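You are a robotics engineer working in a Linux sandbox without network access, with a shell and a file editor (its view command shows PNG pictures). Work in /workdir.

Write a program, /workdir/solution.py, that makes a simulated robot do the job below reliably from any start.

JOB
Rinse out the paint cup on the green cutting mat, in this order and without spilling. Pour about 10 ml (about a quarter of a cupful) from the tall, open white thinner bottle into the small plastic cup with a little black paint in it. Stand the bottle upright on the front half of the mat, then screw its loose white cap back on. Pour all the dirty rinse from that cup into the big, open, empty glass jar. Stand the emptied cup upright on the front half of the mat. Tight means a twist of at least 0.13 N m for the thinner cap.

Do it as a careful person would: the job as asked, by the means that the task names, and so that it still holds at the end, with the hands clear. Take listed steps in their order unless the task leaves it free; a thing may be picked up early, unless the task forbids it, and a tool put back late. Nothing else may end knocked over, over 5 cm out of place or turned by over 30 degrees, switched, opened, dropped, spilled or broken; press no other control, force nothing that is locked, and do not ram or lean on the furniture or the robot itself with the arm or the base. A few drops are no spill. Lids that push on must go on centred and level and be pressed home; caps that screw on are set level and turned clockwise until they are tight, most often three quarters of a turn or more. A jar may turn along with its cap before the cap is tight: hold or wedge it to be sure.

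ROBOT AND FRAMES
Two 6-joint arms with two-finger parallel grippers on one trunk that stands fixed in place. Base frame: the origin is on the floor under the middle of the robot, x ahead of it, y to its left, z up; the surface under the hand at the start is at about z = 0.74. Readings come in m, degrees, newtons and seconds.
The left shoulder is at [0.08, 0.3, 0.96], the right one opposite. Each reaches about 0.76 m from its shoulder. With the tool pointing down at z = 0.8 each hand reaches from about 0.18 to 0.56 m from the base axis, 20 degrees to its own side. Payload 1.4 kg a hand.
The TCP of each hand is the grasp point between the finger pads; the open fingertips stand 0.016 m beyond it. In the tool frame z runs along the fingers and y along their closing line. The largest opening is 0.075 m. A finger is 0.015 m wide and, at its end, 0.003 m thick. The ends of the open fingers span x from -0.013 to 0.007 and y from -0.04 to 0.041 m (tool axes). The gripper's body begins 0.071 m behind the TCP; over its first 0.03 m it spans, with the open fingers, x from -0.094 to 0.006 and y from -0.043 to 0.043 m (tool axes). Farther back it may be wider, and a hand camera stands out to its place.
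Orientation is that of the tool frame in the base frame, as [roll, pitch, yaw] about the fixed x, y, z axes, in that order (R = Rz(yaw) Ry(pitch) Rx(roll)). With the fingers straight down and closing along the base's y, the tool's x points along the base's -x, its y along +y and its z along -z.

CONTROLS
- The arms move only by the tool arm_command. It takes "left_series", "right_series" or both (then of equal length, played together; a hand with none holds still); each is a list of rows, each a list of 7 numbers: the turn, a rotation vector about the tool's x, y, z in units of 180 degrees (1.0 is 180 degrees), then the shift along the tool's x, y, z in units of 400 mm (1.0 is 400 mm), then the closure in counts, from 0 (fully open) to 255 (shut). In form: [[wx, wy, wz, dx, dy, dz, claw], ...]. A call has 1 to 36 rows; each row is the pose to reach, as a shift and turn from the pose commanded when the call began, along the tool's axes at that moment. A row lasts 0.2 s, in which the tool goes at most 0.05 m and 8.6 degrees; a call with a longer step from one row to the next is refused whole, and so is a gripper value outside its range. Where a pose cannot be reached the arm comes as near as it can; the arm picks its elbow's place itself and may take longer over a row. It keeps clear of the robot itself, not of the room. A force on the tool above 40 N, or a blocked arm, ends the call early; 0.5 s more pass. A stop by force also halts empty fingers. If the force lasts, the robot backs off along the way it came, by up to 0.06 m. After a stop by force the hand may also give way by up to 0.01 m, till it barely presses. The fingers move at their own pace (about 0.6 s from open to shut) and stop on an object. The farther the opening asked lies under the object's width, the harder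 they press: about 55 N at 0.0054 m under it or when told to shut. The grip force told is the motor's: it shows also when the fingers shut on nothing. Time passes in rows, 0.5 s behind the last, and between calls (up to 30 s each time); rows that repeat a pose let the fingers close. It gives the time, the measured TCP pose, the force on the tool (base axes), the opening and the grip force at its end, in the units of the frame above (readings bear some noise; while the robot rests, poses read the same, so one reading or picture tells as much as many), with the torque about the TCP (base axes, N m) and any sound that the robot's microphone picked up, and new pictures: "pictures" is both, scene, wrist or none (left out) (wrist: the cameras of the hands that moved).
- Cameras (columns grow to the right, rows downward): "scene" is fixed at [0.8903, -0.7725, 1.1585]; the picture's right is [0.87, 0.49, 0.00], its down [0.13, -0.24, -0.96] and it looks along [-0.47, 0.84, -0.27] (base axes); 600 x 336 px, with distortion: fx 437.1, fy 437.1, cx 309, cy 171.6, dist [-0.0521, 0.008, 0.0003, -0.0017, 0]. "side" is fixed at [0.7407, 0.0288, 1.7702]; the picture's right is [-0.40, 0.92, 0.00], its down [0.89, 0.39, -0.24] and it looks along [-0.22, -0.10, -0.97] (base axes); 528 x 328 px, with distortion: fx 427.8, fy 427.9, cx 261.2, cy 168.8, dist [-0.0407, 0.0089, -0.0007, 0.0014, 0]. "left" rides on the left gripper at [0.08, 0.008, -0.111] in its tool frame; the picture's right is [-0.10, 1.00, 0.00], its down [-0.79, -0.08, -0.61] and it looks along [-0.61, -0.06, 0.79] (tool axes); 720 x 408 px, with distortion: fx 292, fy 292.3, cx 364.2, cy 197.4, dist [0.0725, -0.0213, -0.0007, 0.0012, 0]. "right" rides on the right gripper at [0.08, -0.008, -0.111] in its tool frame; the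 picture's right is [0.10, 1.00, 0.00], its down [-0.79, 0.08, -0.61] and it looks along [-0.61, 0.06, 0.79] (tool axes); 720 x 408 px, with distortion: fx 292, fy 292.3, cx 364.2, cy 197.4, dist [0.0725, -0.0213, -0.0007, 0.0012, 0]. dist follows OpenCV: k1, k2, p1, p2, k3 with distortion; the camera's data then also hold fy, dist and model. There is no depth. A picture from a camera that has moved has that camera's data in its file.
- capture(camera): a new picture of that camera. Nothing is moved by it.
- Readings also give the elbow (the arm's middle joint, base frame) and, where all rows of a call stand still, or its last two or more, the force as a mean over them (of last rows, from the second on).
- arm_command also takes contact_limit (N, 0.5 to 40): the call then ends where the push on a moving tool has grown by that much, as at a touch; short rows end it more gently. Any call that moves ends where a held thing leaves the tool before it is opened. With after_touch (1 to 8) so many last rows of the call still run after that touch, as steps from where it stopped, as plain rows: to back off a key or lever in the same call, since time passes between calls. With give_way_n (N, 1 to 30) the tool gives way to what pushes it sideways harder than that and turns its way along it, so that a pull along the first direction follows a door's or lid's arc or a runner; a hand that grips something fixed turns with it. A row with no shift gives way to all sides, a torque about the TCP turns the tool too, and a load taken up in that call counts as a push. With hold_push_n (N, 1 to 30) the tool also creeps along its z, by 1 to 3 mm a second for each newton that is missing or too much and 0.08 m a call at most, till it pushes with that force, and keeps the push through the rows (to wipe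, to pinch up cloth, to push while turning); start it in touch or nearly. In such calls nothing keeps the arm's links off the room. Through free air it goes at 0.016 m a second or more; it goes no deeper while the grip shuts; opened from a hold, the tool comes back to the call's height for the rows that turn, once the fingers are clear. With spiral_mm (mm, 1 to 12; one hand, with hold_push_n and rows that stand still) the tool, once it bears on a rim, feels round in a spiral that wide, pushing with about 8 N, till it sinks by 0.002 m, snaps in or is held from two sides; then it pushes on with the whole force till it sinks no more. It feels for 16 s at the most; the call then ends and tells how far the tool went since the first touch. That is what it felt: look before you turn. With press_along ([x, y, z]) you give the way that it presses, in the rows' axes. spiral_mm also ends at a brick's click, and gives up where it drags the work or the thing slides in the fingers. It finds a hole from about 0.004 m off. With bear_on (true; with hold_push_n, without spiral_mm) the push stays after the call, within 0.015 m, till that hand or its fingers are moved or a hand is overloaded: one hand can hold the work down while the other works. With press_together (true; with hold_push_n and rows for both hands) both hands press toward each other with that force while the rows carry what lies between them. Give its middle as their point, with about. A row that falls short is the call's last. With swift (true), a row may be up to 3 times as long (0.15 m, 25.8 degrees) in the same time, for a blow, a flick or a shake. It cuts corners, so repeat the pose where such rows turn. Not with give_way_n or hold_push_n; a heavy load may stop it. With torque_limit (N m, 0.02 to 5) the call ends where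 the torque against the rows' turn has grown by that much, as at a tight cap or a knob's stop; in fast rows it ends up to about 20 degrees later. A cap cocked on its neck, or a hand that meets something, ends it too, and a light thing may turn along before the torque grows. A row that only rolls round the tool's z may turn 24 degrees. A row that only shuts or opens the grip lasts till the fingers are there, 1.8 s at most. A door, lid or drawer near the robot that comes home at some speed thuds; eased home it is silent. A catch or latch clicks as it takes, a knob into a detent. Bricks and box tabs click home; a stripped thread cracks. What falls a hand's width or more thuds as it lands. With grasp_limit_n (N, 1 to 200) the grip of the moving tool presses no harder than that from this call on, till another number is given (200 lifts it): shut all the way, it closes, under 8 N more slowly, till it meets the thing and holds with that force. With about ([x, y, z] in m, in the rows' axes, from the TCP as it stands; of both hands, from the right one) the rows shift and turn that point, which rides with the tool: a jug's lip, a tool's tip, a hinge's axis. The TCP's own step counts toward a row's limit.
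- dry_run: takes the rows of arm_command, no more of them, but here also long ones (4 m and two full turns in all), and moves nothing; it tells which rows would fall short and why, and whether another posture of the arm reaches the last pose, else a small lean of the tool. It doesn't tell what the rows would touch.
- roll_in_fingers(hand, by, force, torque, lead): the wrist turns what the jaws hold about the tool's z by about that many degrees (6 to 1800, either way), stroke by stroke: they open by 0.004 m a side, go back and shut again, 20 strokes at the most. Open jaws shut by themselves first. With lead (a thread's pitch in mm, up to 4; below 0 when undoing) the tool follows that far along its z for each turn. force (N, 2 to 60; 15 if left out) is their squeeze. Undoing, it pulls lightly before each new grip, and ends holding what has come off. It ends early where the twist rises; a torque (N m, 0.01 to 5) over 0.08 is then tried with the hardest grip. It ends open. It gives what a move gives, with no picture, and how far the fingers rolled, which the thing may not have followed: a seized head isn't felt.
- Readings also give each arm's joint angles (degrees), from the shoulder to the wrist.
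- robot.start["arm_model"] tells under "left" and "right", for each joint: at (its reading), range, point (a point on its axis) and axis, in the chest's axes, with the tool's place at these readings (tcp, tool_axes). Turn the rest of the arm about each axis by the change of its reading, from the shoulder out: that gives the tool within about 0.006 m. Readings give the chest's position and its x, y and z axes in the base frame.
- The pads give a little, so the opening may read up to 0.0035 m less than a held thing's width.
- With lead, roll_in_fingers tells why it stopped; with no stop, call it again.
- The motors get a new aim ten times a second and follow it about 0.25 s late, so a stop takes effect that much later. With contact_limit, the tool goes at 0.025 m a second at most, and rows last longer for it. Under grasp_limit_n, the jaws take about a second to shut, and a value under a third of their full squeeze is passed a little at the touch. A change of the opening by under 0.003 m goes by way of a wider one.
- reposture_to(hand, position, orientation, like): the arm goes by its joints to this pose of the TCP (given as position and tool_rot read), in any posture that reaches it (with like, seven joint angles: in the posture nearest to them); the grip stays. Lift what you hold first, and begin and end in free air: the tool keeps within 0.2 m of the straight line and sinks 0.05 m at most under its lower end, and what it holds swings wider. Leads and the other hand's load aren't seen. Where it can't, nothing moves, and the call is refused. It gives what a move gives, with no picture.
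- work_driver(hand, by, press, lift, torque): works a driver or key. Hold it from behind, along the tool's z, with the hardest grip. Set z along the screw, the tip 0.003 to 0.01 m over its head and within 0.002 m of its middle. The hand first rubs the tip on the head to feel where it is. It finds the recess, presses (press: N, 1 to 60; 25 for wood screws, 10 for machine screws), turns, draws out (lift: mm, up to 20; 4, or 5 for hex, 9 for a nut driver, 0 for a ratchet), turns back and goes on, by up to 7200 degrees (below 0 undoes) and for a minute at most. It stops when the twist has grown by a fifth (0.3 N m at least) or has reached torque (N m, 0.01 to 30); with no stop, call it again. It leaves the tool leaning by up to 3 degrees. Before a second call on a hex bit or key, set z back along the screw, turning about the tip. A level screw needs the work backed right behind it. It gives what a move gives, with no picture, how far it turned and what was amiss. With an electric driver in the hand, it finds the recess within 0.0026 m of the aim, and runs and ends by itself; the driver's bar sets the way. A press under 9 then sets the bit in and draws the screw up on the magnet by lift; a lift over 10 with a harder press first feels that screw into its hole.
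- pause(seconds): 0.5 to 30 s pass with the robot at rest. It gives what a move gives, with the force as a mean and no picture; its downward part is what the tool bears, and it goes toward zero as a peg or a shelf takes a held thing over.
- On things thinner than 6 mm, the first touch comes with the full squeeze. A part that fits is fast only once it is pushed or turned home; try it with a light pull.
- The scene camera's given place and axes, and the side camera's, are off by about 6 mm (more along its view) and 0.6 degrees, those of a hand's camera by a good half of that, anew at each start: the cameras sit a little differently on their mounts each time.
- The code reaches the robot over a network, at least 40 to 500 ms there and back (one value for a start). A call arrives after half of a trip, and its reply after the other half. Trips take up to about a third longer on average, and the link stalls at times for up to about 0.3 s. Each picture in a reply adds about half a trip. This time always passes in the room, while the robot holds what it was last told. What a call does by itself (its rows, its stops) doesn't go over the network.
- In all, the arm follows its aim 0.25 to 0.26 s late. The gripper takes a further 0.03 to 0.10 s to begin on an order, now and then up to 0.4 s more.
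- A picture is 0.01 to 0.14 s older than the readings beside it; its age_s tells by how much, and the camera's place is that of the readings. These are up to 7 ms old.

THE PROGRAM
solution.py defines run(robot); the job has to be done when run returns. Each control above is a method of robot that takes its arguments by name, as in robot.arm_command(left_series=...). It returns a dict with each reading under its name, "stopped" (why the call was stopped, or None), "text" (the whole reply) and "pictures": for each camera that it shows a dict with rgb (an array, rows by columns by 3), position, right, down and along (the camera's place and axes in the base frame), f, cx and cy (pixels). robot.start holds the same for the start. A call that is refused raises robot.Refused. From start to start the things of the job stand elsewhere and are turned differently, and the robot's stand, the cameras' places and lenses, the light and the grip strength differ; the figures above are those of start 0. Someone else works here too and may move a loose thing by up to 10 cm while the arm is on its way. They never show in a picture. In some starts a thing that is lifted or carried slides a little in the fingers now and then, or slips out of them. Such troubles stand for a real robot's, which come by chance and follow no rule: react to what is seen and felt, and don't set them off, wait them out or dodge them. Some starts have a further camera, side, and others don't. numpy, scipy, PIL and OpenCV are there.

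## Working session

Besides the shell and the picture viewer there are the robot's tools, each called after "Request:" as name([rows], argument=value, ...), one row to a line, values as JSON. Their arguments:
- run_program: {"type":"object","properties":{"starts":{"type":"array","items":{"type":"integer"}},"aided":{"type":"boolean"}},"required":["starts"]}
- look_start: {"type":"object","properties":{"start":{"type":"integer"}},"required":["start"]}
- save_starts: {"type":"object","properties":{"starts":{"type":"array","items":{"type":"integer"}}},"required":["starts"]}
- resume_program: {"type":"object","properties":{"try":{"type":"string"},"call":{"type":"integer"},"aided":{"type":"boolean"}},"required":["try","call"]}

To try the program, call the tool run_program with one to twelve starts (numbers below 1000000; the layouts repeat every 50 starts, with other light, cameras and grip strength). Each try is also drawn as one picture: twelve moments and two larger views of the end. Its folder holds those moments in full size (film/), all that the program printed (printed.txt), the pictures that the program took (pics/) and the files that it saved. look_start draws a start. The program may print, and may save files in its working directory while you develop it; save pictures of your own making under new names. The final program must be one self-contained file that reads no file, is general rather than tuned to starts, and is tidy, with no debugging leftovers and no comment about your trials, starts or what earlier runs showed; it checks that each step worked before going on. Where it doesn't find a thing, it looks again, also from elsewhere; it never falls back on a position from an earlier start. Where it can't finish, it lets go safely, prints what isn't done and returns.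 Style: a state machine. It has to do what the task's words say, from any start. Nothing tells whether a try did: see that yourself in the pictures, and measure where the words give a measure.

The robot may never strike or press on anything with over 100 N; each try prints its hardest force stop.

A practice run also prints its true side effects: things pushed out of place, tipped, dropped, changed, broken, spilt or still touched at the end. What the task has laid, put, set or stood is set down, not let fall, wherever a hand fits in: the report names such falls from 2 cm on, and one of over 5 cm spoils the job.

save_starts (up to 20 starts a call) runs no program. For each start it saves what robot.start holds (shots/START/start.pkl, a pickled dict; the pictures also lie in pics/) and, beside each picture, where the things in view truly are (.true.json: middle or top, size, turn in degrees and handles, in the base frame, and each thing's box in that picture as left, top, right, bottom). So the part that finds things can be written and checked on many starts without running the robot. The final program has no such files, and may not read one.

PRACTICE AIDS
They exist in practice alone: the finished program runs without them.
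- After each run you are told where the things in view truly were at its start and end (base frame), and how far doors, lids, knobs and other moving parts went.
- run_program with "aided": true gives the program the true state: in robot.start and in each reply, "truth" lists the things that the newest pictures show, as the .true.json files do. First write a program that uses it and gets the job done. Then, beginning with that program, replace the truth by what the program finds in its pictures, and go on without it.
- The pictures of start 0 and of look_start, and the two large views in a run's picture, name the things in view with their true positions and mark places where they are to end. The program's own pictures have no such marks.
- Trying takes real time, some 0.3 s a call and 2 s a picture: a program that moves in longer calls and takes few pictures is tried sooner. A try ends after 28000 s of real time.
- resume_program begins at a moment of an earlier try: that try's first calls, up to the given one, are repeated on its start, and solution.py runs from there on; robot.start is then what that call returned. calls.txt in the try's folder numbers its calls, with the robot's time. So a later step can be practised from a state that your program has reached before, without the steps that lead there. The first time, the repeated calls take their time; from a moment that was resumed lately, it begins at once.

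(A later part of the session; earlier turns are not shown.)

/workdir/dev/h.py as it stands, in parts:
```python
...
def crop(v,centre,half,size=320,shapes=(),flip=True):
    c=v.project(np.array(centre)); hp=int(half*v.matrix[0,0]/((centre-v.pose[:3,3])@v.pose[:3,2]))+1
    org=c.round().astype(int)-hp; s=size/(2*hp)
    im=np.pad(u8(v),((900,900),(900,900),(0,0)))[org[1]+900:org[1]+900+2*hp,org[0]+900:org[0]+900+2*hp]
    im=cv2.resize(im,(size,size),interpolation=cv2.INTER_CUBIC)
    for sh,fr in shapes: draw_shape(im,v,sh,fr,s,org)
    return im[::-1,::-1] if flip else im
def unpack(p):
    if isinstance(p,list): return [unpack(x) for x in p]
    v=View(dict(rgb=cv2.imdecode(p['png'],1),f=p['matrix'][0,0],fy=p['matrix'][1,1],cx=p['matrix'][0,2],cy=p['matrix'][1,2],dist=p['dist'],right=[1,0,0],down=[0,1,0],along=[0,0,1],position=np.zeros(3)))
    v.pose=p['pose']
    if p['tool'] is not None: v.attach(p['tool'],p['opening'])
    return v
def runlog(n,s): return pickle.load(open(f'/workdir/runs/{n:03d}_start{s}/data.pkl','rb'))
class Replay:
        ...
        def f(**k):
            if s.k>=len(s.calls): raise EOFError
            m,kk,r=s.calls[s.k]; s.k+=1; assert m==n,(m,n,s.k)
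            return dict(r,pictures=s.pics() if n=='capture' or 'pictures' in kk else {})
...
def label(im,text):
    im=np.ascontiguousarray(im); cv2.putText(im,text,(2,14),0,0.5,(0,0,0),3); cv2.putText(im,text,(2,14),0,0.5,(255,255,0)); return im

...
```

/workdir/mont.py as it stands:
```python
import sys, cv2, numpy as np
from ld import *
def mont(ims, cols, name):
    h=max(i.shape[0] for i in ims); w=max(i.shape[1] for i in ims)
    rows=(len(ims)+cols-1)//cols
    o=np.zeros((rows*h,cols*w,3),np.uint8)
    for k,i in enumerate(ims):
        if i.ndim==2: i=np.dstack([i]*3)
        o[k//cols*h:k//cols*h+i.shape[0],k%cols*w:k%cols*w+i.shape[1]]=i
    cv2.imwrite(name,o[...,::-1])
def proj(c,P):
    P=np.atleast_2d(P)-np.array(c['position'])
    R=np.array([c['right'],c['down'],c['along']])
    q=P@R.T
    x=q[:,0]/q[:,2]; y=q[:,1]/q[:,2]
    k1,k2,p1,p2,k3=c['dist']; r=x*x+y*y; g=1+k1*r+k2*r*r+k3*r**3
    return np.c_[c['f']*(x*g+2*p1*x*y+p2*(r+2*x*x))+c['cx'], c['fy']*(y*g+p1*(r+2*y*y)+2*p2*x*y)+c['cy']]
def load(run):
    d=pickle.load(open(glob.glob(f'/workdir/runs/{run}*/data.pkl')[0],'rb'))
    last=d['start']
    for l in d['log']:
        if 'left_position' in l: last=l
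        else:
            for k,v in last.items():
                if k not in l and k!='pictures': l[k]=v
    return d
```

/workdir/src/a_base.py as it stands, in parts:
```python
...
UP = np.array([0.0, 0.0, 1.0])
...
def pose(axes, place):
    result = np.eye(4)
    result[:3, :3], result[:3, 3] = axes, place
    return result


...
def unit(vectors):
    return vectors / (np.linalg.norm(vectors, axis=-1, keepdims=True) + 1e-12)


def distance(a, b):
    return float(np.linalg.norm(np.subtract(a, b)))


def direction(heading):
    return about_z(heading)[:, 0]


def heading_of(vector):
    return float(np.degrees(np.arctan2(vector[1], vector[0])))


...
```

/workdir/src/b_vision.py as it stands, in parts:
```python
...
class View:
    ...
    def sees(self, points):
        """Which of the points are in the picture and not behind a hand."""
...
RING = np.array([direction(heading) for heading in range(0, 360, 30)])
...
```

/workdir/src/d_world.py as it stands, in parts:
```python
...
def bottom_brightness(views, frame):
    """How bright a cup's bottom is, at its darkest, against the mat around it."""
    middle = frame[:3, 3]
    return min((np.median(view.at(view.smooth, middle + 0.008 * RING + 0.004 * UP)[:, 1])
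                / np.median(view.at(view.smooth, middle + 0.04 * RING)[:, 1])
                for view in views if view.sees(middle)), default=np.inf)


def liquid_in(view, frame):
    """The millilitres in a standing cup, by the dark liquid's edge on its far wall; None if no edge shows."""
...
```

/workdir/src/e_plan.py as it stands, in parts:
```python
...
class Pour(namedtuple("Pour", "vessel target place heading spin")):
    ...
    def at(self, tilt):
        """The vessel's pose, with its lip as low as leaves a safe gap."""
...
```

```bash
cd /workdir && sed -n 1,330p src/f_job.py
```

```text
# --------------------------------------------------------------------------- skills

# A hand this high passes over anything that stands on the mat.
SAFE_HEIGHT = 0.26


class Hands:
    """What the robot can do on the bench: look, take, tilt and put down."""

    def __init__(self, robot):
        self.body = Body(robot)
        self.bench = None
        self.pour = None

    def carrier(self, name):
        return next((arm for arm in self.body.arms if arm.held == name), None)

    def space(self, arm):
        other = self.body.other(arm)
        balls = Space(self.bench, other, {}, None, other.held, other.grip).balls(other.q[None], other.opening)
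        return Space(self.bench, arm, self.bench.things, balls, arm.held, arm.grip)

    def travel(self, arm, goal, least_height=0.0):
        self.body.play({arm: arm.timed(self.space(arm).route(goal, least_height), 0.5 if arm.held else 1.0)})

    def park(self, arm, least_height=0.0):
        goal = rest_pose(arm, self.bench.middle)
        if distance(arm.tool[:3, 3], goal[:3, 3]) > 0.02:
            self.travel(arm, goal, least_height)

    def settle(self, arm, goal, tolerance, away=0.008 * UP):
        """Ends near the goal. Joints stick, so each correction backs off and comes anew."""
        self.body.move(arm, goal, 0.2, rest=1)
        for _ in range(4):
            note("settle", (arm.tool - goal)[:3, 3] * 1000, np.degrees(twist_between(goal, arm.tool)[3:]))
            if distance(arm.tool[:3, 3], goal[:3, 3]) < tolerance:
                break
            self.body.follow(arm, through(arm.tool, shifted(goal, away), goal), 0.1, rest=1)

    def look(self, arm):
        view = self.body.look(arm)
        centres, radii = self.space(arm).other_balls
        view.obstruct(centres[0], radii)
        return view

    def lose(self, name):
        self.bench.doubted.add(name)
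        raise Setback(f"the {name} is no longer where it stood")

    def check(self, arm):
        """Takes a view, and makes sure that nothing in it has been moved."""
        view = self.look(arm)
        for name in self.bench.vanished(view):
            note("vanished", name, view=view, frame=self.bench.things[name])
            self.lose(name)
        return view

    def confirm(self, arm, name):
        """Makes sure that the thing still stands where it was seen, and refines its place.

        Where its outline is faint, the other hand looks too.
        """
        def fit(view):
            return max((fit_shape([view], shape, self.bench.things[name], 0.003, 0.0004 if view.on_grid else 0.002)
                        for shape in [SHAPES[name]] + [CAPPED_BOTTLE] * (name == "bottle")), key=lambda result: result[1])

        view = self.check(arm)
        frame, support = fit(view)
        note("confirm", name, view.on_grid, support, (frame - self.bench.things[name])[:3, 3] * 1000, view=view, frame=frame)
        if support < 0.5:
            second = self.check(self.body.other(arm))
            note("second", name, second.on_grid, fit(second)[1], (fit(second)[0] - self.bench.things[name])[:3, 3] * 1000, view=second, frame=fit(second)[0])
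            if max(support, fit(second)[1]) < 0.43:
                self.lose(name)
        if support > 0.35:
            self.bench.things[name] = standing(frame[:2, 3])
        return view

    def watch(self, arm, name, reach, elevation, heading):
        target = transform(self.bench.things[name], SHAPES[name].height / 3 * UP)
        self.travel(arm, decided(plan_look(self.space(arm), target, name, reach, elevation, heading), f"see the {name}"))
        return self.confirm(arm, name)

    def measure_grip(self, arm):
        """Finds how the held thing sits in the fingers now."""
        shape = SHAPES[arm.held]
        for _ in range(3):
            if not arm.still_holds:
                raise Setback(f"the {arm.held} has slipped out of the fingers")
            view, before = self.look(arm), arm.load
            pivot = inverse(arm.grip)[2, 3]
            fits = [fit_shape([view], shape, before, 0.0015, 0.003, 1.5, pivot)]
            fits += [fit_shape([view], shape, before @ standing((0, 0), -slide), 0.003, 0.004, 5, pivot)
                     for slide in np.arange(0, 0.2 * shape.height, 0.007)]
            frame, support = max(fits, key=lambda fit: fit[1] + 0.06 * (fit is fits[0]))
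            note("grip", arm.held, support, arm.opening * 1000, twist_between(arm.grip, inverse(arm.tool) @ frame) * ([1000] * 3 + [57.3] * 3), np.array([f[1] for f in fits]), view=view, frame=frame)
            if support > 0.38:
                arm.grip = inverse(arm.tool) @ frame
                if distance(transform(before, pivot * UP), transform(frame, pivot * UP)) < 0.008:
                    break
            self.body.wait(arm, 4)
        return view

    def grasp(self, reach, name, force):
        """Closes the fingers on a standing thing, looking on the way in that it is still there."""
        arm, shape = reach.arm, SHAPES[name]
        planned = self.bench.things[name][:3, 3]
        self.watch(arm, name, 0.26, 25 if shape is BOTTLE else 45, facing(reach.tool))
        self.travel(arm, reach.before)
        self.confirm(arm, name)
        arm.way_out = reach.before
        self.settle(arm, shifted(reach.tool, self.bench.things[name][:3, 3] - planned), 0.003 if shape is BOTTLE else 0.002,
                    0.15 * (reach.before - reach.tool)[:3, 3])
        self.confirm(arm, name)
        self.close_on(arm, name, force)

    def close_on(self, arm, name, force):
        self.body.set_grip(arm, 0, force)
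        note("grasped", name, arm.opening * 1000)
        if not -0.009 < arm.opening - 2 * SHAPES[name].radius < 0.004:
            raise Setback(f"the fingers did not close on the {name}")

    def take(self, reach, name):
        arm = reach.arm
        self.grasp(reach, name, GRASPS[name].force)
        grip = inverse(arm.tool) @ self.bench.things.pop(name)
        off_centre = transform(grip, inverse(grip)[2, 3] * UP)[1]
        arm.held, arm.grip, arm.width, arm.way_out = name, shifted(grip, (0, -off_centre, 0)), arm.opening, None
        arm.lift, arm.lift_point = WEIGHTS[name], transform(grip, SHAPES[name].height / 4 * UP)
        self.body.move(arm, shifted(arm.tool, CARRY_HEIGHT * UP), 0.2, rest=2)
        self.measure_grip(arm)
        self.check(self.body.other(arm))

    def tilting(self, arm, tilt, pace):
        """The timed path that brings the held vessel to this tilt of the pour."""
        now = tilt_of(arm.load)
        tilts = np.linspace(now, tilt, int(abs(tilt - now) / 5) + 2)[1:]
        return arm.timed(arm.reach([self.pour.at(each) @ inverse(arm.grip) for each in tilts]), pace)

    def tilt(self, arm, tilt, pace, **options):
        self.body.play({arm: self.tilting(arm, tilt, pace)}, **options)

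    def splash(self, arm, tilt):
        """Tilts the bottle for a moment and back in one call, so that no delay can prolong the flow."""
        path, ready = self.tilting(arm, tilt, 0.5), arm.reach(self.pour.at(READY_TILT) @ inverse(arm.grip))
        if self.space(arm).clearance(path, "cup").min() < 0.002:
            raise Setback("there is no more room to tilt the bottle")
        way_back = path[::-1] + np.linspace(0, ready[0] - path[0], len(path))
        self.body.play({arm: np.vstack([path, path[-1], path[-1], way_back])}, learn=0, rest=3)

    def let_go(self, arm):
        arm.held, arm.lift = None, 0.0
        if arm.claw:
            self.body.set_grip(arm, FULL_OPENING)
        way_out, arm.way_out = arm.way_out, None
        if way_out is not None:
            self.body.move(arm, way_out, 0.3)

    def put_down(self, arm, *prospects):
        body, name = self.body, arm.held
        self.check(body.other(arm))
        frame = decided(plan_site(self.space(arm), *prospects) or plan_site(self.space(arm)), f"stand the {name}")
        note("site", name, frame[:2, 3] * 1000)
        self.travel(arm, shifted(frame, 0.03 * UP) @ inverse(arm.grip))
        self.measure_grip(arm)
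        for height, pace, lift in ((0.008, 0.15, arm.lift), (-0.0015, 0.05, arm.lift), (-0.0025, 0.02, 0.0)):
            arm.lift = lift
            body.move(arm, shifted(frame, height * UP) @ inverse(arm.grip), pace, learn=0.5 * (height > 0))
            note("down", (arm.load - frame)[:3, 3] * 1000, tilt_of(arm.load), arm.force)
        if arm.load[2, 3] > 0.012 or tilt_of(arm.load) > 8:
            raise Setback(f"the {name} does not come to stand on the mat")
        self.bench.things[name] = standing(arm.load[:2, 3])
        arm.way_out = backed_off(frame @ inverse(arm.grip), GRASPS[name])
        self.let_go(arm)
        self.confirm(arm, name)
        self.park(arm)


# --------------------------------------------------------------------------- the job

DOSE, LEAST_DOSE = 10.0, 9.2  # ml
FIRST_TILT, LAST_TILT = 82, 90
TIGHTENING_TORQUE = 0.2  # N m
TURNING_GRIP = 20  # N; with this squeeze the fingers slip before they could strip the thread
LEAST_CAP_TURN = 220
SHOULDER, WRIST = [1], [3, 4]
# Where the cap is slid to in search of the neck: to the side and ahead. Sight is least sure about the distance.
SEARCH_PATTERN = 0.0011 * np.array([(aside, ahead) for aside in (0, 1, -1) for ahead in (-1, -2, -3, 0, 1, 2, 3)])
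# Pairs of viewpoints for a survey: how far to the hand's own side it aims, how far it turns inward, its elevation.
VIEWPOINTS = (((0.13, 0, 48), (0.08, 40, 52)), ((0.18, -10, 58), (-0.05, 50, 46)), ((0.0, 20, 62), (-0.12, 35, 40)))


class Job(Hands):
    """The state machine. Each state is a method that returns the next state."""

    MOST_SETBACKS, MOST_STATES = 12, 70

    def __init__(self, robot):
        super().__init__(robot)
        self.paint = None
        self.poured = self.cap_on = self.cap_tight = self.emptied = False
        self.capping = self.cup_place = None
        self.cap_turn = self.setbacks = 0

    def run(self):
        state = self.first_survey
        for _ in range(self.MOST_STATES):
            note("STATE", state.__name__, _time.process_time())
            try:
                state = state()
            except Setback as setback:
                print(f"{state.__name__}: {setback}")
                note("SETBACK", setback)
                self.setbacks += 1
                state = self.recover if self.bench and self.setbacks < self.MOST_SETBACKS else None
            if state is None:
                break
        self.finish()

    def in_place(self, name):
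        return bool(self.bench) and name in self.bench.things and self.bench.on_front_half(self.bench.things[name][:3, 3])

    def next_step(self):
        if self.paint is None:
            return self.measure_paint
        if self.carrier("bottle"):
            return self.stand_bottle if self.poured else self.pour_thinner
        if self.carrier("cap"):
            return self.steady_bottle
        if self.carrier("cup"):
            return self.empty_cup if self.cap_tight and not self.emptied else self.stand_cup
        if not (self.poured and self.in_place("bottle")):
            return self.take_bottle
        if not self.cap_tight:
            return self.steady_bottle if self.cap_on else self.take_cap
        return self.inspect if self.emptied and self.in_place("cup") else self.take_cup

    # Plans for the steps, with whichever arm suits, for things that stand as given.

    def by_either_arm(self, things, first, plan):
        arms = first, self.body.other(first)
        return first_choice(plan(Space(self.bench, arm, things), other) for arm, other in (arms, arms[::-1]))

    def plan_filling(self, things):
        return self.by_either_arm(things, self.body.left, lambda space, other: plan_take_and_pour(space, "bottle", "cup", other))

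    def plan_closing(self, things):
        return self.by_either_arm(things, self.body.right, plan_take_cap if "cap" in things else
                                  lambda space, other: first_choice(plan_capping(space, other, GRASPS["cap"].pitches)))

    def plan_emptying(self, things):
        things = {name: frame for name, frame in things.items() if name != "cap"}
        return self.by_either_arm(things, self.body.right, lambda space, other: plan_take_and_pour(space, "cup", "jar", other))

    def plan_shifting(self, name):
        return self.by_either_arm(self.bench.things, self.body.left, lambda space, _: plan_grasp(space, name, GRASPS[name]))

    # The states.

    def first_survey(self):
        """Calibrates both arms on the mat's grid and finds the things."""
        body = self.body
        views = {name: View(picture) for name, picture in body.robot.start["pictures"].items()}
        for arm in body.arms:
            views[arm.side].attach(views[arm.side].pose @ inverse(arm.mount), arm.opening)
        self.bench = Bench(*mat_bounds(views.values()))
        replies = [body.play({arm: arm.timed(arm.solve(look_pose(arm, *self.viewpoint(arm, *each)))[0], 1) for arm in body.arms},
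                             rest=1, pictures="wrist") for each in VIEWPOINTS[0]]
        views = []
        for arm in body.arms:
            arm.mount = fit_mount([reply["pictures"][arm.side] for reply in replies], arm.mount)
            for reply in replies:
                arm.read(reply)
                views.append(body.look(arm, reply["pictures"][arm.side]))
        self.take_stock(views)
        for arm in body.arms:
            self.park(arm)
        return self.next_step()

    def viewpoint(self, arm, aside, inward, elevation):
        side = np.sign(arm.points[0, 1])
        return self.bench.middle + (0, side * aside, 0), 0.42, elevation, -side * inward

    def take_stock(self, views):
        bench, views = self.bench, [view for view in views if view.on_grid]
        if len(views) < 2:
            raise Setback("the mat's grid is not seen")
        names = [name for name in SHAPES if not (self.carrier(name) or name == "cap" and self.cap_on)]
        hands_free = not any(arm.held for arm in self.body.arms)
        if not bench.things:
            bench.low, bench.high = mat_bounds(views)
        bench.take_stock(views, names, self.cup_place if self.emptied else None)
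        if hands_free:
            bench.map_clutter(views)
        note("things", *[x for k, v in self.bench.things.items() for x in (k, v[:2, 3] * 1000)], view=views, things=dict(bench.things), bounds=(bench.low, bench.high))
        for name in names:
            if name not in bench.things and name != "spare cup":
                raise Setback(f"the {name} is not seen")

    def recover(self):
        """Stops any flow, draws the empty hands back and rights what is still held."""
        arms = sorted(self.body.arms, key=lambda arm: -arm.tool[2, 3])
        for arm in arms:
            if arm.held == "cup":
                self.cup_place = arm.load[:3, 3]
            if arm.still_holds and arm.held != "cap" and tilt_of(arm.load) > READY_TILT + 5:
                self.tilt(arm, READY_TILT, 0.6)
        for arm in arms:
            if not arm.still_holds:
                self.let_go(arm)
            if arm.held in (None, "cap"):
                self.park(arm, SAFE_HEIGHT)
        for arm in arms:
            if arm.held and arm.held != "cap" and self.pour and tilt_of(arm.load) > 15:
                self.tilt(arm, 0, 0.6)
        return self.survey

    def survey(self):
        """Finds the things anew with the free hands; each survey looks from other places than the last."""
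        views = []
        for arm in (arm for arm in self.body.arms if not arm.held):
            views.append(self.look(arm))
            for each in VIEWPOINTS[(self.setbacks - bool(self.body.origin is not None)) % len(VIEWPOINTS)]:
                target, *outlook = self.viewpoint(arm, *each)
                if choice := plan_look(self.space(arm), target, None, *outlook):
                    self.travel(arm, choice.value, SAFE_HEIGHT)
                    views.append(self.look(arm))
            self.park(arm, SAFE_HEIGHT)
        self.take_stock(views)
        return self.next_step()
```

```bash
cd /workdir && sed -n 330,620p src/f_job.py; cat dev/log.py dev/e7.py dev/mk.sh dev/lv.sh
```

```text
        return self.next_step()

    def look_into_cup(self):
        """The millilitres in the cup (None if unclear), and whether its bottom is dark."""
        place = self.bench.things["cup"][:3, 3]
        arm = min(self.body.arms, key=lambda arm: distance(arm.points[0], place))
        view = self.watch(arm, "cup", 0.2, 57, bearing(arm, place))
        self.park(arm)
        frame = self.bench.things["cup"]
        note("left", liquid_in(view, frame), bottom_brightness([view], frame), view=view, frame=frame)
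        return liquid_in(view, frame), bottom_brightness([view], frame) < DARK_BOTTOM

    def measure_paint(self):
        amount, dark = self.look_into_cup()
        if amount is None or not dark:
            self.bench.doubted.add("cup")
            raise Setback("no paint is seen in the cup")
        self.paint = amount
        return self.next_step()

    def take_bottle(self):
        plan = self.plan_shifting("bottle") if self.poured else self.plan_filling(self.bench.things)
        if not plan and not self.poured:
            return self.take_cup
        self.take(decided(plan, "take the bottle"), "bottle")
        return self.next_step()

    def pour_thinner(self):
        arm = self.carrier("bottle")
        watcher = self.body.other(arm)
        plan = plan_pour(self.space(arm), "cup", watcher)
        if not plan:
            return self.stand_bottle
        self.pour = plan.value
        self.travel(arm, self.pour.at(0) @ inverse(arm.grip), arm.tool[2, 3] - arm.load[2, 3] + CARRY_HEIGHT)
        self.check(watcher)
        for tilt in (35, READY_TILT):
            self.tilt(arm, tilt, 0.6)
            self.measure_grip(arm)
        outlook = plan_watch(self.space(watcher), self.space(arm), self.pour, (54, 57, 49)[self.setbacks % 3])
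        self.travel(watcher, decided(outlook, "watch the cup"))
        self.confirm(watcher, "cup")
        self.pour = self.pour._replace(place=self.bench.things["cup"][:3, 3])
        note("pour", self.pour[3:], self.paint)
        self.dose(arm, watcher)
        self.poured = True
        self.park(watcher)
        self.tilt(arm, 0, 0.6)
        self.measure_grip(arm)
        return self.next_step()

    def thinner_in_cup(self, watcher):
        view = self.check(watcher)
        amount = liquid_in(view, self.bench.things["cup"])
        note("level", amount, tilt_of(self.body.other(watcher).load), view=view, frame=self.bench.things["cup"], bottle=self.body.other(watcher).load)
        if amount is None:
            raise Setback("the level in the cup is not seen")
        return amount - self.paint

    def dose(self, arm, watcher):
        """Pours splash by splash, sizing each by what the last one brought into the cup."""
        tilt, amount = FIRST_TILT, self.thinner_in_cup(watcher)
        while amount < LEAST_DOSE:
            if tilt > LAST_TILT:
                raise Setback("no thinner is seen running into the cup")
            self.measure_grip(arm)
            note("splash", tilt, 0)
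            self.splash(arm, tilt)
            gain = self.thinner_in_cup(watcher) - amount
            amount += gain
            if gain < -1.5:
                raise Setback("the level in the cup is not clear")
            # The flow grows with the square of the tilt beyond its onset, which rises as the bottle empties.
            gain, wanted = max(gain, 0), np.clip(DOSE - amount, 0, 2.6)
            tilt += 0.35 * (np.sqrt(wanted) - np.sqrt(gain)) + 0.065 * gain

    def stand_bottle(self):
        prospects = [] if self.cap_tight else [self.plan_closing]
        unhindered = not self.emptied and self.plan_emptying(self.bench.things)

        def leaves_cup_free(things):
            plan = self.plan_emptying(things)
            return Choice(AMPLE_ROOM - unhindered.merit + plan.merit if plan else 0, None)

        if unhindered:
            prospects.append(leaves_cup_free)
        self.put_down(self.carrier("bottle"), *(prospects if self.poured else [self.plan_filling]))
        return self.next_step()

    def take_cap(self):
        plan = self.plan_closing(self.bench.things)
        if not plan:
            return self.take_bottle
        self.take(plan.value, "cap")
        return self.next_step()

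    def steady_bottle(self):
        """One hand goes over the neck, and the other holds the bottle so that it cannot turn."""
        things, arm = self.bench.things, self.carrier("cap")
        if arm:
            pitch = tilt_of(inverse(arm.grip)) - 90
            plan = first_choice(plan_capping(Space(self.bench, arm, things), self.body.other(arm), [pitch]))
        else:
            plan = self.plan_closing(things)
        if not (plan and self.in_place("bottle")):
            if arm:
                self.put_down(arm)
            return self.take_bottle
        self.capping = arm, pitch, heading, hold = plan.value
        self.travel(arm, stroke_pose(things["bottle"][:3, 3], heading - STROKE, pitch, 0.045), CAP_HOVER + 0.03)
        self.grasp(hold, "bottle", STEADYING.force)
        self.find_neck()
        return self.tighten_cap if self.cap_on else self.set_cap_on

    def find_neck(self):
        arm, pitch, heading, _ = self.capping
        frame, views = self.bench.things["bottle"], []
        for turn in (STROKE, 0):
            self.body.move(arm, stroke_pose(frame[:3, 3], heading - turn, pitch, 0.033), 0.6)
            views.append(self.measure_grip(arm) if arm.held else self.look(arm))
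        frame, _ = fit_shape(views, BOTTLE, frame, 0.003)
        shape, height, play = (CAP, (CAP_SET + CAP_HOME) / 2, 0.002) if self.cap_on else (NECK, 0, 0.0005)
        found, support = fit_shape(views, shape, shifted(frame, height * UP), 0.0015, play)
        note("neck", support, (frame - self.bench.things["bottle"])[:3, 3] * 1000, (found - frame)[:3, 3] * 1000, [v.on_grid for v in views], view=views, frame=found)
        if support < 0.4:
            self.cap_on = False
            raise Setback("the top of the bottle does not look as it should")
        self.bench.things["bottle"] = standing(found[:2, 3])

    def steer_cap(self, arm, place):
        """Brings the held cap over the place by the wrist alone; ends early if it sinks over the neck."""
        for _ in range(6):
            miss = (place - arm.load[:3, 3])[:2]
            note("steer", miss * 1000, arm.load[2, 3] * 1000, arm.force[2])
            if np.linalg.norm(miss) < 0.0004 or arm.load[2, 3] < CAP_CAUGHT:
                break
            self.body.inch(arm, WRIST, [0, 1], 0.8 * miss)

    def feel_for_neck(self, arm, neck):
        """Lowers the cap lightly; if it bears on the rim, slides it about. Tells whether it sank over the neck."""
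        self.body.inch(arm, SHOULDER, [2], [-0.003])
        self.steer_cap(arm, neck)
        for _ in range(2):
            if arm.load[2, 3] > CAP_CAUGHT:
                self.body.inch(arm, SHOULDER, [2], [CAP_CAUGHT - 0.001 - arm.load[2, 3]])
        for aside, ahead in SEARCH_PATTERN:
            if arm.load[2, 3] < CAP_CAUGHT:
                break
            self.steer_cap(arm, neck + about_z(facing(arm.tool)) @ (ahead, aside, 0))
        note("felt", (arm.load[:3, 3] - neck) * 1000)
        return arm.load[2, 3] < CAP_CAUGHT

    def set_cap_on(self):
        """Sets the cap level on the neck and starts it on its thread."""
        body, arm, heading = self.body, self.capping.arm, self.capping.heading
        neck = self.bench.things["bottle"][:3, 3]

        def tool(place, height, turn=0):
            release = inverse(arm.grip)
            return pose(about_z(heading - turn - facing(release)), [*place[:2], height]) @ release

        for _ in range(2):
            self.settle(arm, tool(neck, BOTTLE.height + 0.009), 0.003)
            if self.feel_for_neck(arm, neck):
                arm.lift = -3
                body.move(arm, tool(arm.load[:3, 3], CAP_SET - 0.001), 0.04, learn=0)
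                view = self.measure_grip(arm)
                note("seat", (arm.load[:3, 3] - neck) * 1000, tilt_of(arm.load), arm.force, view=view, frame=arm.load)
            if arm.load[2, 3] < CAP_SET + 0.003 and tilt_of(arm.load) < 7:
                turns = [tool(neck, CAP_SET - 0.002, turn) for turn in range(0, STROKE + 1, 5)]
                self.cap_turn = 0
                if self.turn_cap(turns[1:]):
                    arm.lift = 0.0
                    body.move(arm, tool(neck, CAP_SET, STROKE), 0.1, learn=0)
                    self.cap_on, arm.held = True, None
                    return self.tighten_cap
                body.move(arm, turns[0], 0.5, learn=0)
            arm.lift = 0.0
            body.move(arm, shifted(arm.tool, (CAP_HOVER - arm.load[2, 3]) * UP), 0.15, learn=0)
            self.measure_grip(arm)
        raise Setback("the cap does not go onto the neck")

    def turn_cap(self, tools):
        """Turns the gripped cap through these tool poses; tells whether it went along freely."""
        arm = self.capping.arm
        start = arm.tool
        try:
            self.body.follow(arm, tools, 0.7, learn=0, torque_limit=TIGHTENING_TORQUE)
            return True
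        except Stop as stop:
            note("stop", str(stop)[:17])
            if "torque" not in str(stop):
                raise
            return False
        finally:
            self.cap_turn = max(0, self.cap_turn - np.degrees(twist_between(start, arm.tool)[5]))
            note("stroke", self.cap_turn, (transform(arm.tool, GRASPS["cap"].point) - self.bench.things["bottle"][:3, 3]) * 1000, arm.torque[2], self.capping.hold.arm.torque[2])

    def make_stroke(self, turns):
        """Takes a new grip of the cap and turns it; tells whether it went along freely."""
        arm, pitch, heading, _ = self.capping
        first, *others = (stroke_pose(self.bench.things["bottle"][:3, 3], heading - turn, pitch) for turn in turns)
        arm.way_out = shifted(first, 0.03 * UP)
        self.body.set_grip(arm, 0.045)
        self.body.follow(arm, straight(arm.tool, first, GRASPS["cap"].point))
        self.settle(arm, first, 0.002)
        self.close_on(arm, "cap", TURNING_GRIP)
        return self.turn_cap(others)

    def tighten_cap(self):
        """Turns the cap stroke by stroke until it has withstood the tightening torque twice running."""
        arm, hold, free = self.capping.arm, self.capping.hold, []
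        while free[-2:] != [False, False]:
            if len(free) > 12:
                raise Setback("the cap does not become tight")
            free.append(self.make_stroke(range(0, STROKE + 1, 5)))
        if self.cap_turn < LEAST_CAP_TURN:
            for _ in range(int(self.cap_turn / STROKE) + 2):
                self.make_stroke(range(STROKE, -1, -5))
            raise Setback("the cap bound before it was home, and has been turned back")
        self.cap_tight = True
        for step in (self.let_go, self.park):
            step(arm)
            step(hold.arm)
        return self.next_step()

    def take_cup(self):
        plan = self.cap_tight and not self.emptied and self.plan_emptying(self.bench.things)
        self.take(decided(plan or self.plan_shifting("cup"), "take the cup"), "cup")
        return self.next_step()

    def empty_cup(self):
        arm = self.carrier("cup")
        plan = plan_pour(self.space(arm), "jar", self.body.other(arm))
        if not plan:
            return self.stand_cup
        self.pour = plan.value
        self.travel(arm, self.pour.at(0) @ inverse(arm.grip))
        self.measure_grip(arm)
        self.confirm(arm, "jar")
        self.pour = self.pour._replace(place=self.bench.things["jar"][:3, 3])
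        for tilt, pace, rest in ((35, 0.5, 0), (65, 0.2, 0), (108, 0.3, 12)):
            self.tilt(arm, tilt, pace, rest=rest)
            self.measure_grip(arm)
        self.tilt(arm, 0, 0.7)
        self.emptied = True
        return self.next_step()

    def stand_cup(self):
        arm = self.carrier("cup")
        prospects = [] if self.emptied else [self.plan_emptying if self.poured else self.plan_filling]
        self.put_down(arm, *prospects)
        self.cup_place = self.bench.things["cup"][:3, 3]
        return self.next_step()

    def inspect(self):
        """Looks that the cup is empty, and that all still stands where it was put."""
        amount, dark = self.look_into_cup()
        self.emptied = not (dark and amount)
        for arm in self.body.arms:
            self.check(arm)
        return None if self.emptied else self.take_cup

    def finish(self):
        """Puts down what is still held, draws the hands back and tells what is not done."""
        for arm in sorted(self.body.arms, key=lambda arm: (arm.still_holds, -arm.tool[2, 3])) if self.bench else ():
            try:
                if arm.still_holds:
                    self.put_down(arm)
                self.let_go(arm)
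                self.park(arm, SAFE_HEIGHT)
            except Setback as setback:
                print(f"The {arm.side} hand stays where it is: {setback}")
        steps = {"pouring the thinner": self.poured, "standing the bottle": self.poured and self.in_place("bottle"),
                 "screwing the cap on": self.cap_tight, "emptying the cup": self.emptied,
                 "standing the cup": self.emptied and self.in_place("cup")}
        undone = [step for step, done in steps.items() if not done]
        print("Not done: " + ", ".join(undone) if undone else "All steps are done.")



import pickle, traceback, time as _time
LOG = []
def _fmt(x):
    if isinstance(x, np.ndarray): return '[' + ' '.join(('%.2f' if np.abs(x).max() < 1 else '%.1f') % v for v in x.ravel()) + ']'
    if isinstance(x, (float, np.floating)): return '%.2f' % x
    return str(x)
def _pack(v):
    if isinstance(v, View): return dict(png=cv2.imencode('.png', v.rgb.astype(np.uint8))[1], matrix=v.matrix, dist=v.distortion, pose=v.pose, tool=v.tool, opening=v.opening)
    if isinstance(v, list): return [_pack(x) for x in v]
    return v
def note(*a, **k):
    text = ' '.join(_fmt(x) for x in a)
    LOG.append(dict(label=a[0], args=[str(x) if isinstance(x, (Exception, tuple)) else x for x in a[1:]], text=text, call=len(Spy.calls), **{n: _pack(v) for n, v in k.items()}))
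class Spy:
    calls = []
    def __init__(s, r): s.r = r; s.start = r.start; s.Refused = r.Refused
    def __getattr__(s, n):
        def f(**k):
            r = getattr(s.r, n)(**k); Spy.calls.append((n, k, {a: b for a, b in r.items() if a != 'pictures'})); return r
        return f
def logged(main, robot):
    try: main(Spy(robot))
    except Exception: note('CRASH', traceback.format_exc()); print(traceback.format_exc()[-600:])
    open('log.txt', 'w').write(''.join('%d c%d %s\n' % (i, l['call'], l['text']) for i, l in enumerate(LOG)))
    pickle.dump(dict(log=LOG, calls=Spy.calls, start={a: b for a, b in robot.start.items() if a != 'pictures'}), open('data.pkl', 'wb'))
def run(robot): logged(lambda r: Job(r).run(), robot)
#!/bin/bash
cd /workdir; cat src/[a-f]_*.py dev/log.py dev/${1:-e7}.py > solution.py; python3 -c "import ast;ast.parse(open('solution.py').read())"; date
#!/bin/bash
# dose summaries
for d in /workdir/runs/$1_start*; do echo -n "${d##*_}: "; grep -E " (level|pour|splash) " $d/log.txt | grep -v SETBACK | awk '{ if ($3=="level") printf "%s ", $4; else if ($3=="splash") printf "[%.1f/%s]",$4,$5; else printf "| %s%.0f) ", $4, $5}'; echo; done
```

```bash
cd /workdir && cat dev/h.py dev/m3.py dev/ed.py; grep " left " runs/01[45]_start*/log.txt
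```

```text
import sys; sys.path[:0]=['/workdir','/workdir/dev']
from mont import *
import time
for f in sorted(glob.glob('/workdir/src/[a-y]_*.py')): exec(compile(open(f).read(),f,'exec'))
np.set_printoptions(suppress=True,linewidth=200)
class Fake:
    class Refused(Exception): pass
    def __init__(s,start): s.start=start
S7=[0,1,2,3,7,8,14,20,27,31,36,43]
def tr(i):
    t={}
    for x in truth(i%50): t.setdefault(x['name'],np.array(x.get('centre',x.get('top'))))
    m=t['green cutting mat']
    return dict(mat=m[:2],bottle=t['thinner bottle'][:2],cup=t['paint cup'][:2],jar=t['waste jar'][:2],cap=m[:2]+(0.05,0.01),spare=m[:2]+(-0.014,0.095))
def survey(i,verbose=False):
    d=pickle.load(open(f'/workdir/runs/007_start{i}/data.pkl','rb'))
    b=Body(Fake(d['start'])); views=[]
    for arm in b.arms:
        v=View(d['start']['pictures'][arm.side]); m=inverse(arm.tool)@v.pose
        arm.mount=fit_mount([r['pictures'][arm.side] for r in d['replies']],m)
        if verbose>1: print(arm.side,'mount',(twist_between(m,arm.mount)*([1000]*3+[57.3]*3)).round(1))
    for r in d['replies']:
        for arm in b.arms:
            arm.read(r); t0=arm.tool; v=b.look(arm,r['pictures'][arm.side]); v.side=arm.side; views.append(v)
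            if verbose: print(arm.side,v.on_grid,v.dbg,(getattr(v,"slide",np.zeros(2))*1000).round(1),(twist_between(t0,arm.tool)*([1000]*3+[57.3]*3)).round(1), (arm.terms[BASE]*1000).round(1), np.degrees(arm.terms[OFFSET]).round(1))
    b.off=off_grid(b.origin-tr(i)['mat']-(0.0110,0.0207))
    return d,b,views
def u8(v): return np.ascontiguousarray(v.rgb.clip(0,255).astype(np.uint8))
def draw_shape(im,v,shape,frame,scale=1,org=(0,0),col=(255,0,0)):
    p,t=shape.edges(transform(inverse(frame),v.pose[:3,3])); px=v.project(transform(frame,p))
    for x,y in (px-org+0.5)*scale-0.5: cv2.circle(im,(int(round(x)),int(round(y))),1 if scale>2 else 0,col,-1)
def crop(v,centre,half,size=320,shapes=(),flip=True):
    c=v.project(np.array(centre)); hp=int(half*v.matrix[0,0]/((centre-v.pose[:3,3])@v.pose[:3,2]))+1
    org=c.round().astype(int)-hp; s=size/(2*hp)
    im=np.pad(u8(v),((900,900),(900,900),(0,0)))[org[1]+900:org[1]+900+2*hp,org[0]+900:org[0]+900+2*hp]
    im=cv2.resize(im,(size,size),interpolation=cv2.INTER_CUBIC)
    for sh,fr in shapes: draw_shape(im,v,sh,fr,s,org)
    return im[::-1,::-1] if flip else im
def unpack(p):
    if isinstance(p,list): return [unpack(x) for x in p]
    v=View(dict(rgb=cv2.imdecode(p['png'],1),f=p['matrix'][0,0],fy=p['matrix'][1,1],cx=p['matrix'][0,2],cy=p['matrix'][1,2],dist=p['dist'],right=[1,0,0],down=[0,1,0],along=[0,0,1],position=np.zeros(3)))
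    v.pose=p['pose']
    if p['tool'] is not None: v.attach(p['tool'],p['opening'])
    return v
def runlog(n,s): return pickle.load(open(f'/workdir/runs/{n:03d}_start{s}/data.pkl','rb'))
class Replay:
    class Refused(Exception): pass
    def __init__(s,n,st):
        s.dir=f'/workdir/runs/{n:03d}_start{st}'; d=runlog(n,st); s.calls=d['calls']; s.k=0
        s.start=d.get('start') or pickle.load(open(f'/workdir/runs/007_start{st}/data.pkl','rb'))['start']
        s.groups=sorted({f.split('/')[-1][:3] for f in glob.glob(s.dir+'/pics/*.png')})
        if 'pictures' not in s.start: s.start['pictures']=s.pics()
        else: s.groups.pop(0)
    def pics(s):
        g=s.groups.pop(0)
        return {f.split('_')[-1][:-4]:dict(json.load(open(f[:-3]+'json')),rgb=cv2.imread(f)[...,::-1]) for f in glob.glob(f'{s.dir}/pics/{g}_*.png')}
    def __getattr__(s,n):
        def f(**k):
            if s.k>=len(s.calls): raise EOFError
            m,kk,r=s.calls[s.k]; s.k+=1; assert m==n,(m,n,s.k)
            return dict(r,pictures=s.pics() if n=='capture' or 'pictures' in kk else {})
        return f
def module_of(n,st):
    import types; m=types.ModuleType('sol'); exec(compile(open(f'/workdir/runs/{n:03d}_start{st}/solution.py').read(),'sol','exec'),m.__dict__); return m
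def draw_support(v,shape,frame):
    im=u8(v); p,t=shape.edges(transform(inverse(frame),v.pose[:3,3])); p,t=transform(frame,p),t@frame[:3,:3].T
    seen=v.sees(p); px,nr=edge_pixels(v,p[seen],t[seen]); o,s=edge_candidates(v,px,nr,shape.kinds[seen],4); sup=(s*np.exp(-0.5*o**2)).max(1)
    for (x,y),q in zip(px,sup): cv2.circle(im,(int(round(x)),int(round(y))),1,(0,255,0) if q>0.5 else (255,255,0) if q>0.25 else (255,0,0),-1)
    return im
def label(im,text):
    im=np.ascontiguousarray(im); cv2.putText(im,text,(2,14),0,0.5,(0,0,0),3); cv2.putText(im,text,(2,14),0,0.5,(255,255,0)); return im

def job_at(n,s,c):
    """the Job of run n (its own code) as it stood when it wanted call c+1, rebuilt with the present classes"""
    import os
    p=f'/workdir/runs/{n:03d}_start{s}/job{c}.pkl'
    if not os.path.exists(p):
        m=module_of(n,s); sys.modules['sol']=m; r=Replay(n,s); r.calls=r.calls[:c]; m.note=lambda *a,**k:None; m.print=lambda *a:None
        j=m.Job(m.Spy(r))
        try: j.run()
        except EOFError: pass
        j.body.robot=None
        class P(pickle.Pickler):
            def persistent_id(self,o): return next((k for k,v in m.__dict__.items() if v is o),None) if isinstance(o,m.Shape) else None
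        P(open(p,'wb')).dump(j)
    class U(pickle.Unpickler):
        def find_class(self,mod,name): return globals()[name] if mod=='sol' else super().find_class(mod,name)
        def persistent_load(self,k): return globals()[k]
    return U(open(p,'rb')).load()
def note(*a,**k): pass
from h import *
import sys
ims=[]
for a in sys.argv[1:]:
    n,s,i=map(int,a.split(':')); l=runlog(n,s)['log'][i]; vs=unpack(l['view'])
    for v in (vs if isinstance(vs,list) else [vs]):
        sh=SHAPES.get(l['args'][0]) if l['args'] and isinstance(l['args'][0],str) else dict(capped=CAP,seat=CAP,neck=NECK,level=CUP,left=CUP).get(l['label'])
        ims.append(label((draw_support(v,sh,l['frame']) if sh and 'frame' in l else u8(v))[::-1,::-1],a+' '+l['text'][:60]))
mont(ims,2,'/workdir/v/a.png')
def edit(f,*pairs):
    p='/workdir/'+f if '/' in f else __import__('glob').glob(f'/workdir/src/{f}_*.py')[0]; s=open(p).read()
    for pr in pairs:
        if len(pr)==2:
            assert pr[0] in s,('missing',pr[0][:60]); s=s.replace(*pr)
        else:
            i=s.index(pr[0]); j=s.index(pr[1],i+1) if pr[1] else len(s); s=s[:i]+pr[2]+s[j:]
    open(p,'w').write(s)
runs/014_start1/log.txt:200 c351 SETBACK there is no free way for the left arm
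runs/014_start1/log.txt:202 c351 SETBACK there is no free way for the left arm
runs/014_start1/log.txt:204 c351 SETBACK there is no free way for the left arm
runs/014_start1/log.txt:206 c351 SETBACK there is no free way for the left arm
runs/014_start1/log.txt:208 c351 SETBACK there is no free way for the left arm
runs/014_start1/log.txt:210 c351 SETBACK there is no free way for the left arm
runs/014_start2/log.txt:196 c333 left 1.78 1.92
runs/014_start7/log.txt:55 c87 SETBACK there is no free way for the left arm
runs/014_start7/log.txt:57 c87 SETBACK there is no free way for the left arm
runs/014_start7/log.txt:59 c87 SETBACK there is no free way for the left arm
runs/014_start7/log.txt:61 c87 SETBACK there is no free way for the left arm
runs/014_start7/log.txt:63 c87 SETBACK there is no free way for the left arm
runs/014_start7/log.txt:65 c87 SETBACK there is no free way for the left arm
runs/014_start7/log.txt:67 c87 SETBACK there is no free way for the left arm
runs/014_start7/log.txt:69 c87 SETBACK there is no free way for the left arm
runs/014_start7/log.txt:71 c87 SETBACK there is no free way for the left arm
runs/014_start7/log.txt:73 c87 SETBACK there is no free way for the left arm
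runs/014_start7/log.txt:75 c87 SETBACK there is no free way for the left arm
runs/014_start8/log.txt:151 c240 left 1.93 2.28
runs/015_start10/log.txt:241 c333 SETBACK there is no free way for the left arm
runs/015_start10/log.txt:243 c333 SETBACK there is no free way for the left arm
runs/015_start10/log.txt:245 c333 SETBACK there is no free way for the left arm
runs/015_start10/log.txt:247 c333 SETBACK there is no free way for the left arm
runs/015_start10/log.txt:249 c333 SETBACK there is no free way for the left arm
runs/015_start10/log.txt:251 c333 SETBACK there is no free way for the left arm
runs/015_start29/log.txt:170 c241 left 0.00 1.59
```

```bash
cd /workdir/dev && cat > n1.py <<'E'
from h import *
ims=[]
for n,s,i in [(16,1,4),(16,10,4),(16,38,4),(16,7,4),(14,2,196),(14,8,151),(15,29,170)]:
    l=runlog(n,s)['log'][i]; v=unpack(l['view']); f=l['frame']; m=f[:3,3]
    el=np.degrees(np.arcsin(unit(v.pose[:3,3]-m)[2]))
    pts=np.vstack([m+r*RING+0.004*UP for r in (0.003,0.006,0.009,0.012)])
    g=v.at(v.smooth,pts); mat=np.median(v.at(v.smooth,m+0.04*RING),0)
    print(n,s,round(el),round(distance(v.pose[:3,3],m),2),np.percentile(g,[10,50],0).round().tolist(),mat.round(),liquid_in(v,f))
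    ims.append(label(crop(v,m+0.015*UP,0.045,360),f'{n}:{s}'))
mont(ims,4,'/workdir/v/a.png')
E
rm -f ../v/a.png; python3 n1.py
```

```text
16 1 59 0.21 [[13.0, 13.0, 12.0], [63.0, 70.0, 73.0]] [ 7. 46. 39.] 3.8098660276641754
16 10 59 0.21 [[23.0, 23.0, 20.0], [61.0, 68.0, 68.0]] [ 6. 43. 35.] 3.8902378972643814
16 38 59 0.21 [[25.0, 26.0, 24.0], [73.0, 79.0, 81.0]] [11. 53. 46.] 3.4900421080752237
16 7 54 0.21 [[31.0, 28.0, 23.0], [73.0, 76.0, 75.0]] [ 9. 50. 36.] 3.7296606866457283
14 2 56 0.23 [[71.0, 86.0, 85.0], [93.0, 104.0, 104.0]] [10. 56. 50.] 0.0
14 8 57 0.23 [[44.0, 53.0, 48.0], [87.0, 96.0, 96.0]] [ 7. 41. 33.] 0.0
15 29 58 0.23 [[40.0, 54.0, 47.0], [83.0, 91.0, 88.0]] [12. 57. 48.] 0.0
```

View /workdir/v/a.png

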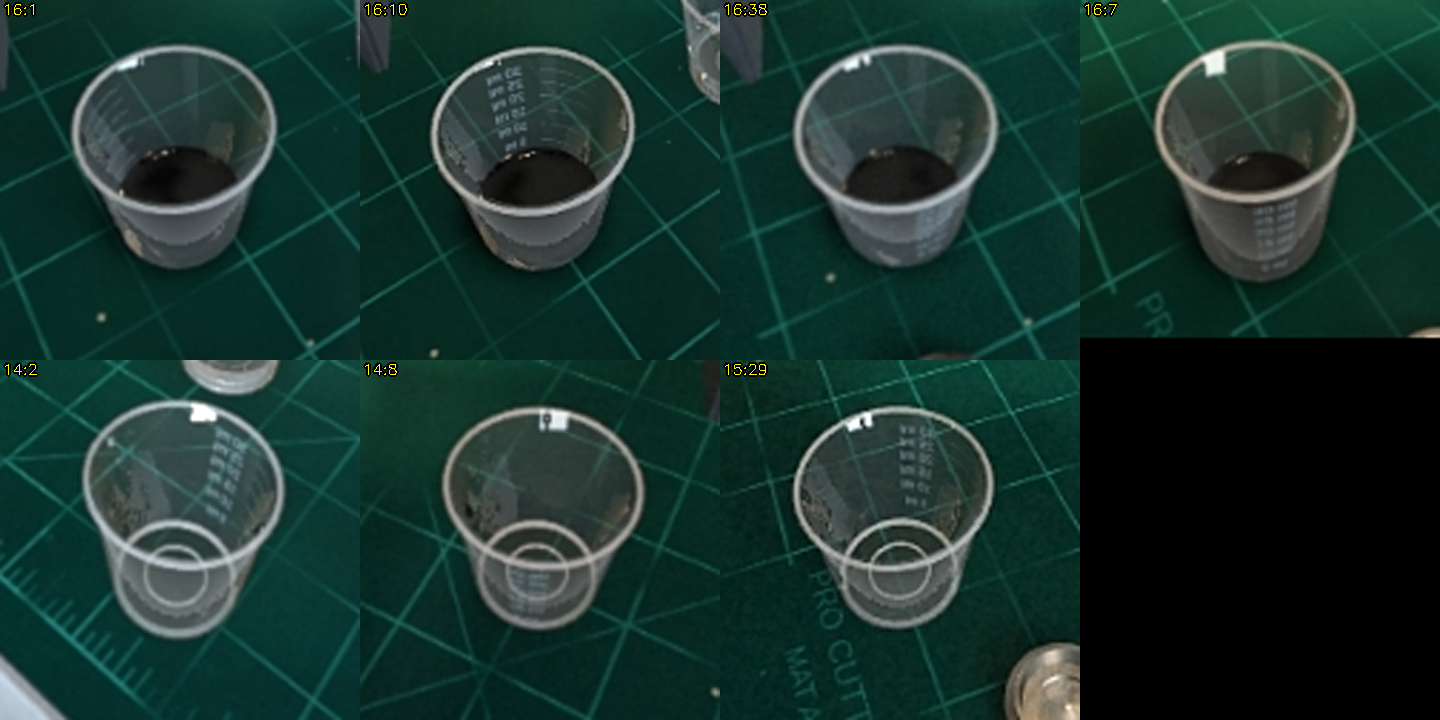

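```bash
cd /workdir/dev && cat > n2.py <<'E'
from h import *
def bb(views, frame, allv=False):
    middle = frame[:3, 3]
    def one(view):
        far = middle + 0.005*UP + 0.011*direction(heading_of(middle - view.pose[:3,3]))
        return np.percentile(view.at(view.smooth, far + 0.003 * RING)[:, 1],25) / np.median(view.at(view.smooth, middle + 0.04 * RING)[:, 1])
    r=[one(v) for v in views if v.sees(middle)]
    return r if allv else min(r, default=np.inf)
for d in sorted(glob.glob('/workdir/runs/0*_start*')):
    n=int(d.split('/')[-1][:3]); s=int(d.split('start')[-1])
    if n<9: continue
    try: L=runlog(n,s)['log']
    except Exception as e: continue
    k=0
    for l in L:
        if l['label']=='things' and 'view' in l and 'things' in l and k<3:
            vs=unpack(l['view']); k+=1
            print(n,s,l['call'],*[f"{nm}: old {bottom_brightness(vs,l['things'][nm]):.2f} new {np.round(bb(vs,l['things'][nm],True),2)}" for nm in ('cup','spare cup') if nm in l['things']])
    k=0
    for l in L:
        if l['label']=='left' and 'view' in l and k<1:
            k+=1; print(n,s,'left',bb([unpack(l['view'])],l['frame']))
E
python3 n2.py
```

```text
14 1 2 cup: old 0.67 new [0.65 0.29 0.74] spare cup: old 1.50 new [1.86 1.41 1.6  1.54]
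14 1 89 cup: old 0.57 new [0.61 0.7 ] spare cup: old 1.58 new [1.61 1.61 1.54]
14 1 130 cup: old 0.56 new [0.6  0.75 0.52] spare cup: old 1.60 new [1.54 1.77 1.76]
14 2 2 cup: old 0.64 new [0.6  0.31 0.67] spare cup: old 1.46 new [1.93 1.33 1.55 1.46]
14 2 78 cup: old 0.57 new [0.69 0.64] spare cup: old 1.43 new [1.41 1.49 1.42]
14 2 119 cup: old 0.61 new [0.73 0.59 0.55] spare cup: old 1.47 new [1.46 1.56 1.56]
14 2 left 1.2303861
14 7 2 cup: old 0.65 new [0.79 0.24 0.66] spare cup: old 1.39 new [1.66 1.64 1.84 1.64]
14 8 2 cup: old 0.78 new [0.88 0.52 0.83] spare cup: old 1.41 new [1.99 1.34 1.49 1.46]
14 8 82 cup: old 0.49 new [0.69 0.74] spare cup: old 1.46 new [1.51 1.55 1.51]
14 8 190 spare cup: old 1.34 new [1.31 1.41 1.26]
14 8 left 1.3002428
15 1 2 cup: old 0.67 new [0.77 0.3  0.73] spare cup: old 1.52 new [1.82 1.4  1.7  1.52]
15 1 54 cup: old 0.76 new [0.72 0.8 ] spare cup: old 1.53 new [1.56 1.56 1.7 ]
15 1 217 cup: old 1.08 new [1.25 1.09 1.26 1.1  1.58 1.4 ] spare cup: old 1.11 new [1.23 1.11 1.18 1.09 1.6  1.33]
15 10 2 cup: old 0.71 new [0.57 0.36 0.71] spare cup: old 1.45 new [1.93 1.35 1.56 1.38]
15 10 51 cup: old 0.71 new [0.67 0.65] spare cup: old 1.47 new [1.46 1.53 1.48]
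15 10 97 cup: old 0.59 new [0.58 0.68 0.55] spare cup: old 1.48 new [1.53 1.68 1.58]
15 29 2 cup: old 0.84 new [0.69 0.5  0.94] spare cup: old 1.45 new [1.85 1.26 1.58 1.49]
15 29 left 0.9292381
15 7 2 cup: old 0.65 new [0.79 0.24 0.66] spare cup: old 1.39 new [1.66 1.64 1.84 1.64]
16 1 2 cup: old 0.67 new [0.65 0.29 0.74] spare cup: old 1.50 new [1.86 1.41 1.6  1.54]
16 1 19 cup: old 0.64 new [0.68 0.59 0.32 0.7  0.7 ] spare cup: old 1.45 new [1.34 1.97 1.32 1.61 1.62 1.72]
16 1 34 cup: old 0.60 new [0.71 0.42 0.78 0.77 0.62] spare cup: old 1.52 new [1.31 1.52 1.21 1.58 1.8  1.73]
16 1 left 0.25536853
16 10 2 cup: old 0.64 new [0.75 0.35 0.68] spare cup: old 1.46 new [1.95 1.28 1.63 1.49]
16 10 19 cup: old 0.54 new [0.64 0.54 0.37 0.59 0.69] spare cup: old 1.29 new [1.27 1.82 1.29 1.51 1.45 1.52]
16 10 34 cup: old 0.56 new [0.63 0.4  0.58 0.93 0.61] spare cup: old 1.25 new [1.21 1.35 1.22 1.51 1.71 1.47]
16 10 left 0.54080874
16 38 2 cup: old 0.74 new [0.58 0.49 0.73] spare cup: old 1.46 new [1.95 1.49 1.51 1.5 ]
16 38 19 cup: old 0.69 new [0.87 0.68 0.37 0.73 0.74] spare cup: old 1.32 new [1.32 1.74 1.37 1.57 1.52 1.35]
16 38 34 cup: old 0.59 new [0.91 0.43 0.63 0.78 0.66] spare cup: old 1.43 new [1.34 1.46 1.3  1.47 1.65 1.43]
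16 38 left 0.47043803
16 7 2 cup: old 0.66 new [0.81 0.36 0.68] spare cup: old 1.38 new [1.58 1.62 1.86 1.62]
16 7 19 cup: old 0.62 new [0.9  0.73 0.68 0.68] spare cup: old 1.42 new [1.32 1.8  1.34 1.49 1.41 1.49]
16 7 34 cup: old 0.56 new [0.89 1.24 0.68 0.64 0.58] spare cup: old 1.47 new [1.44 1.99 1.45 1.49 1.65 1.55]
16 7 left 0.43388873
```

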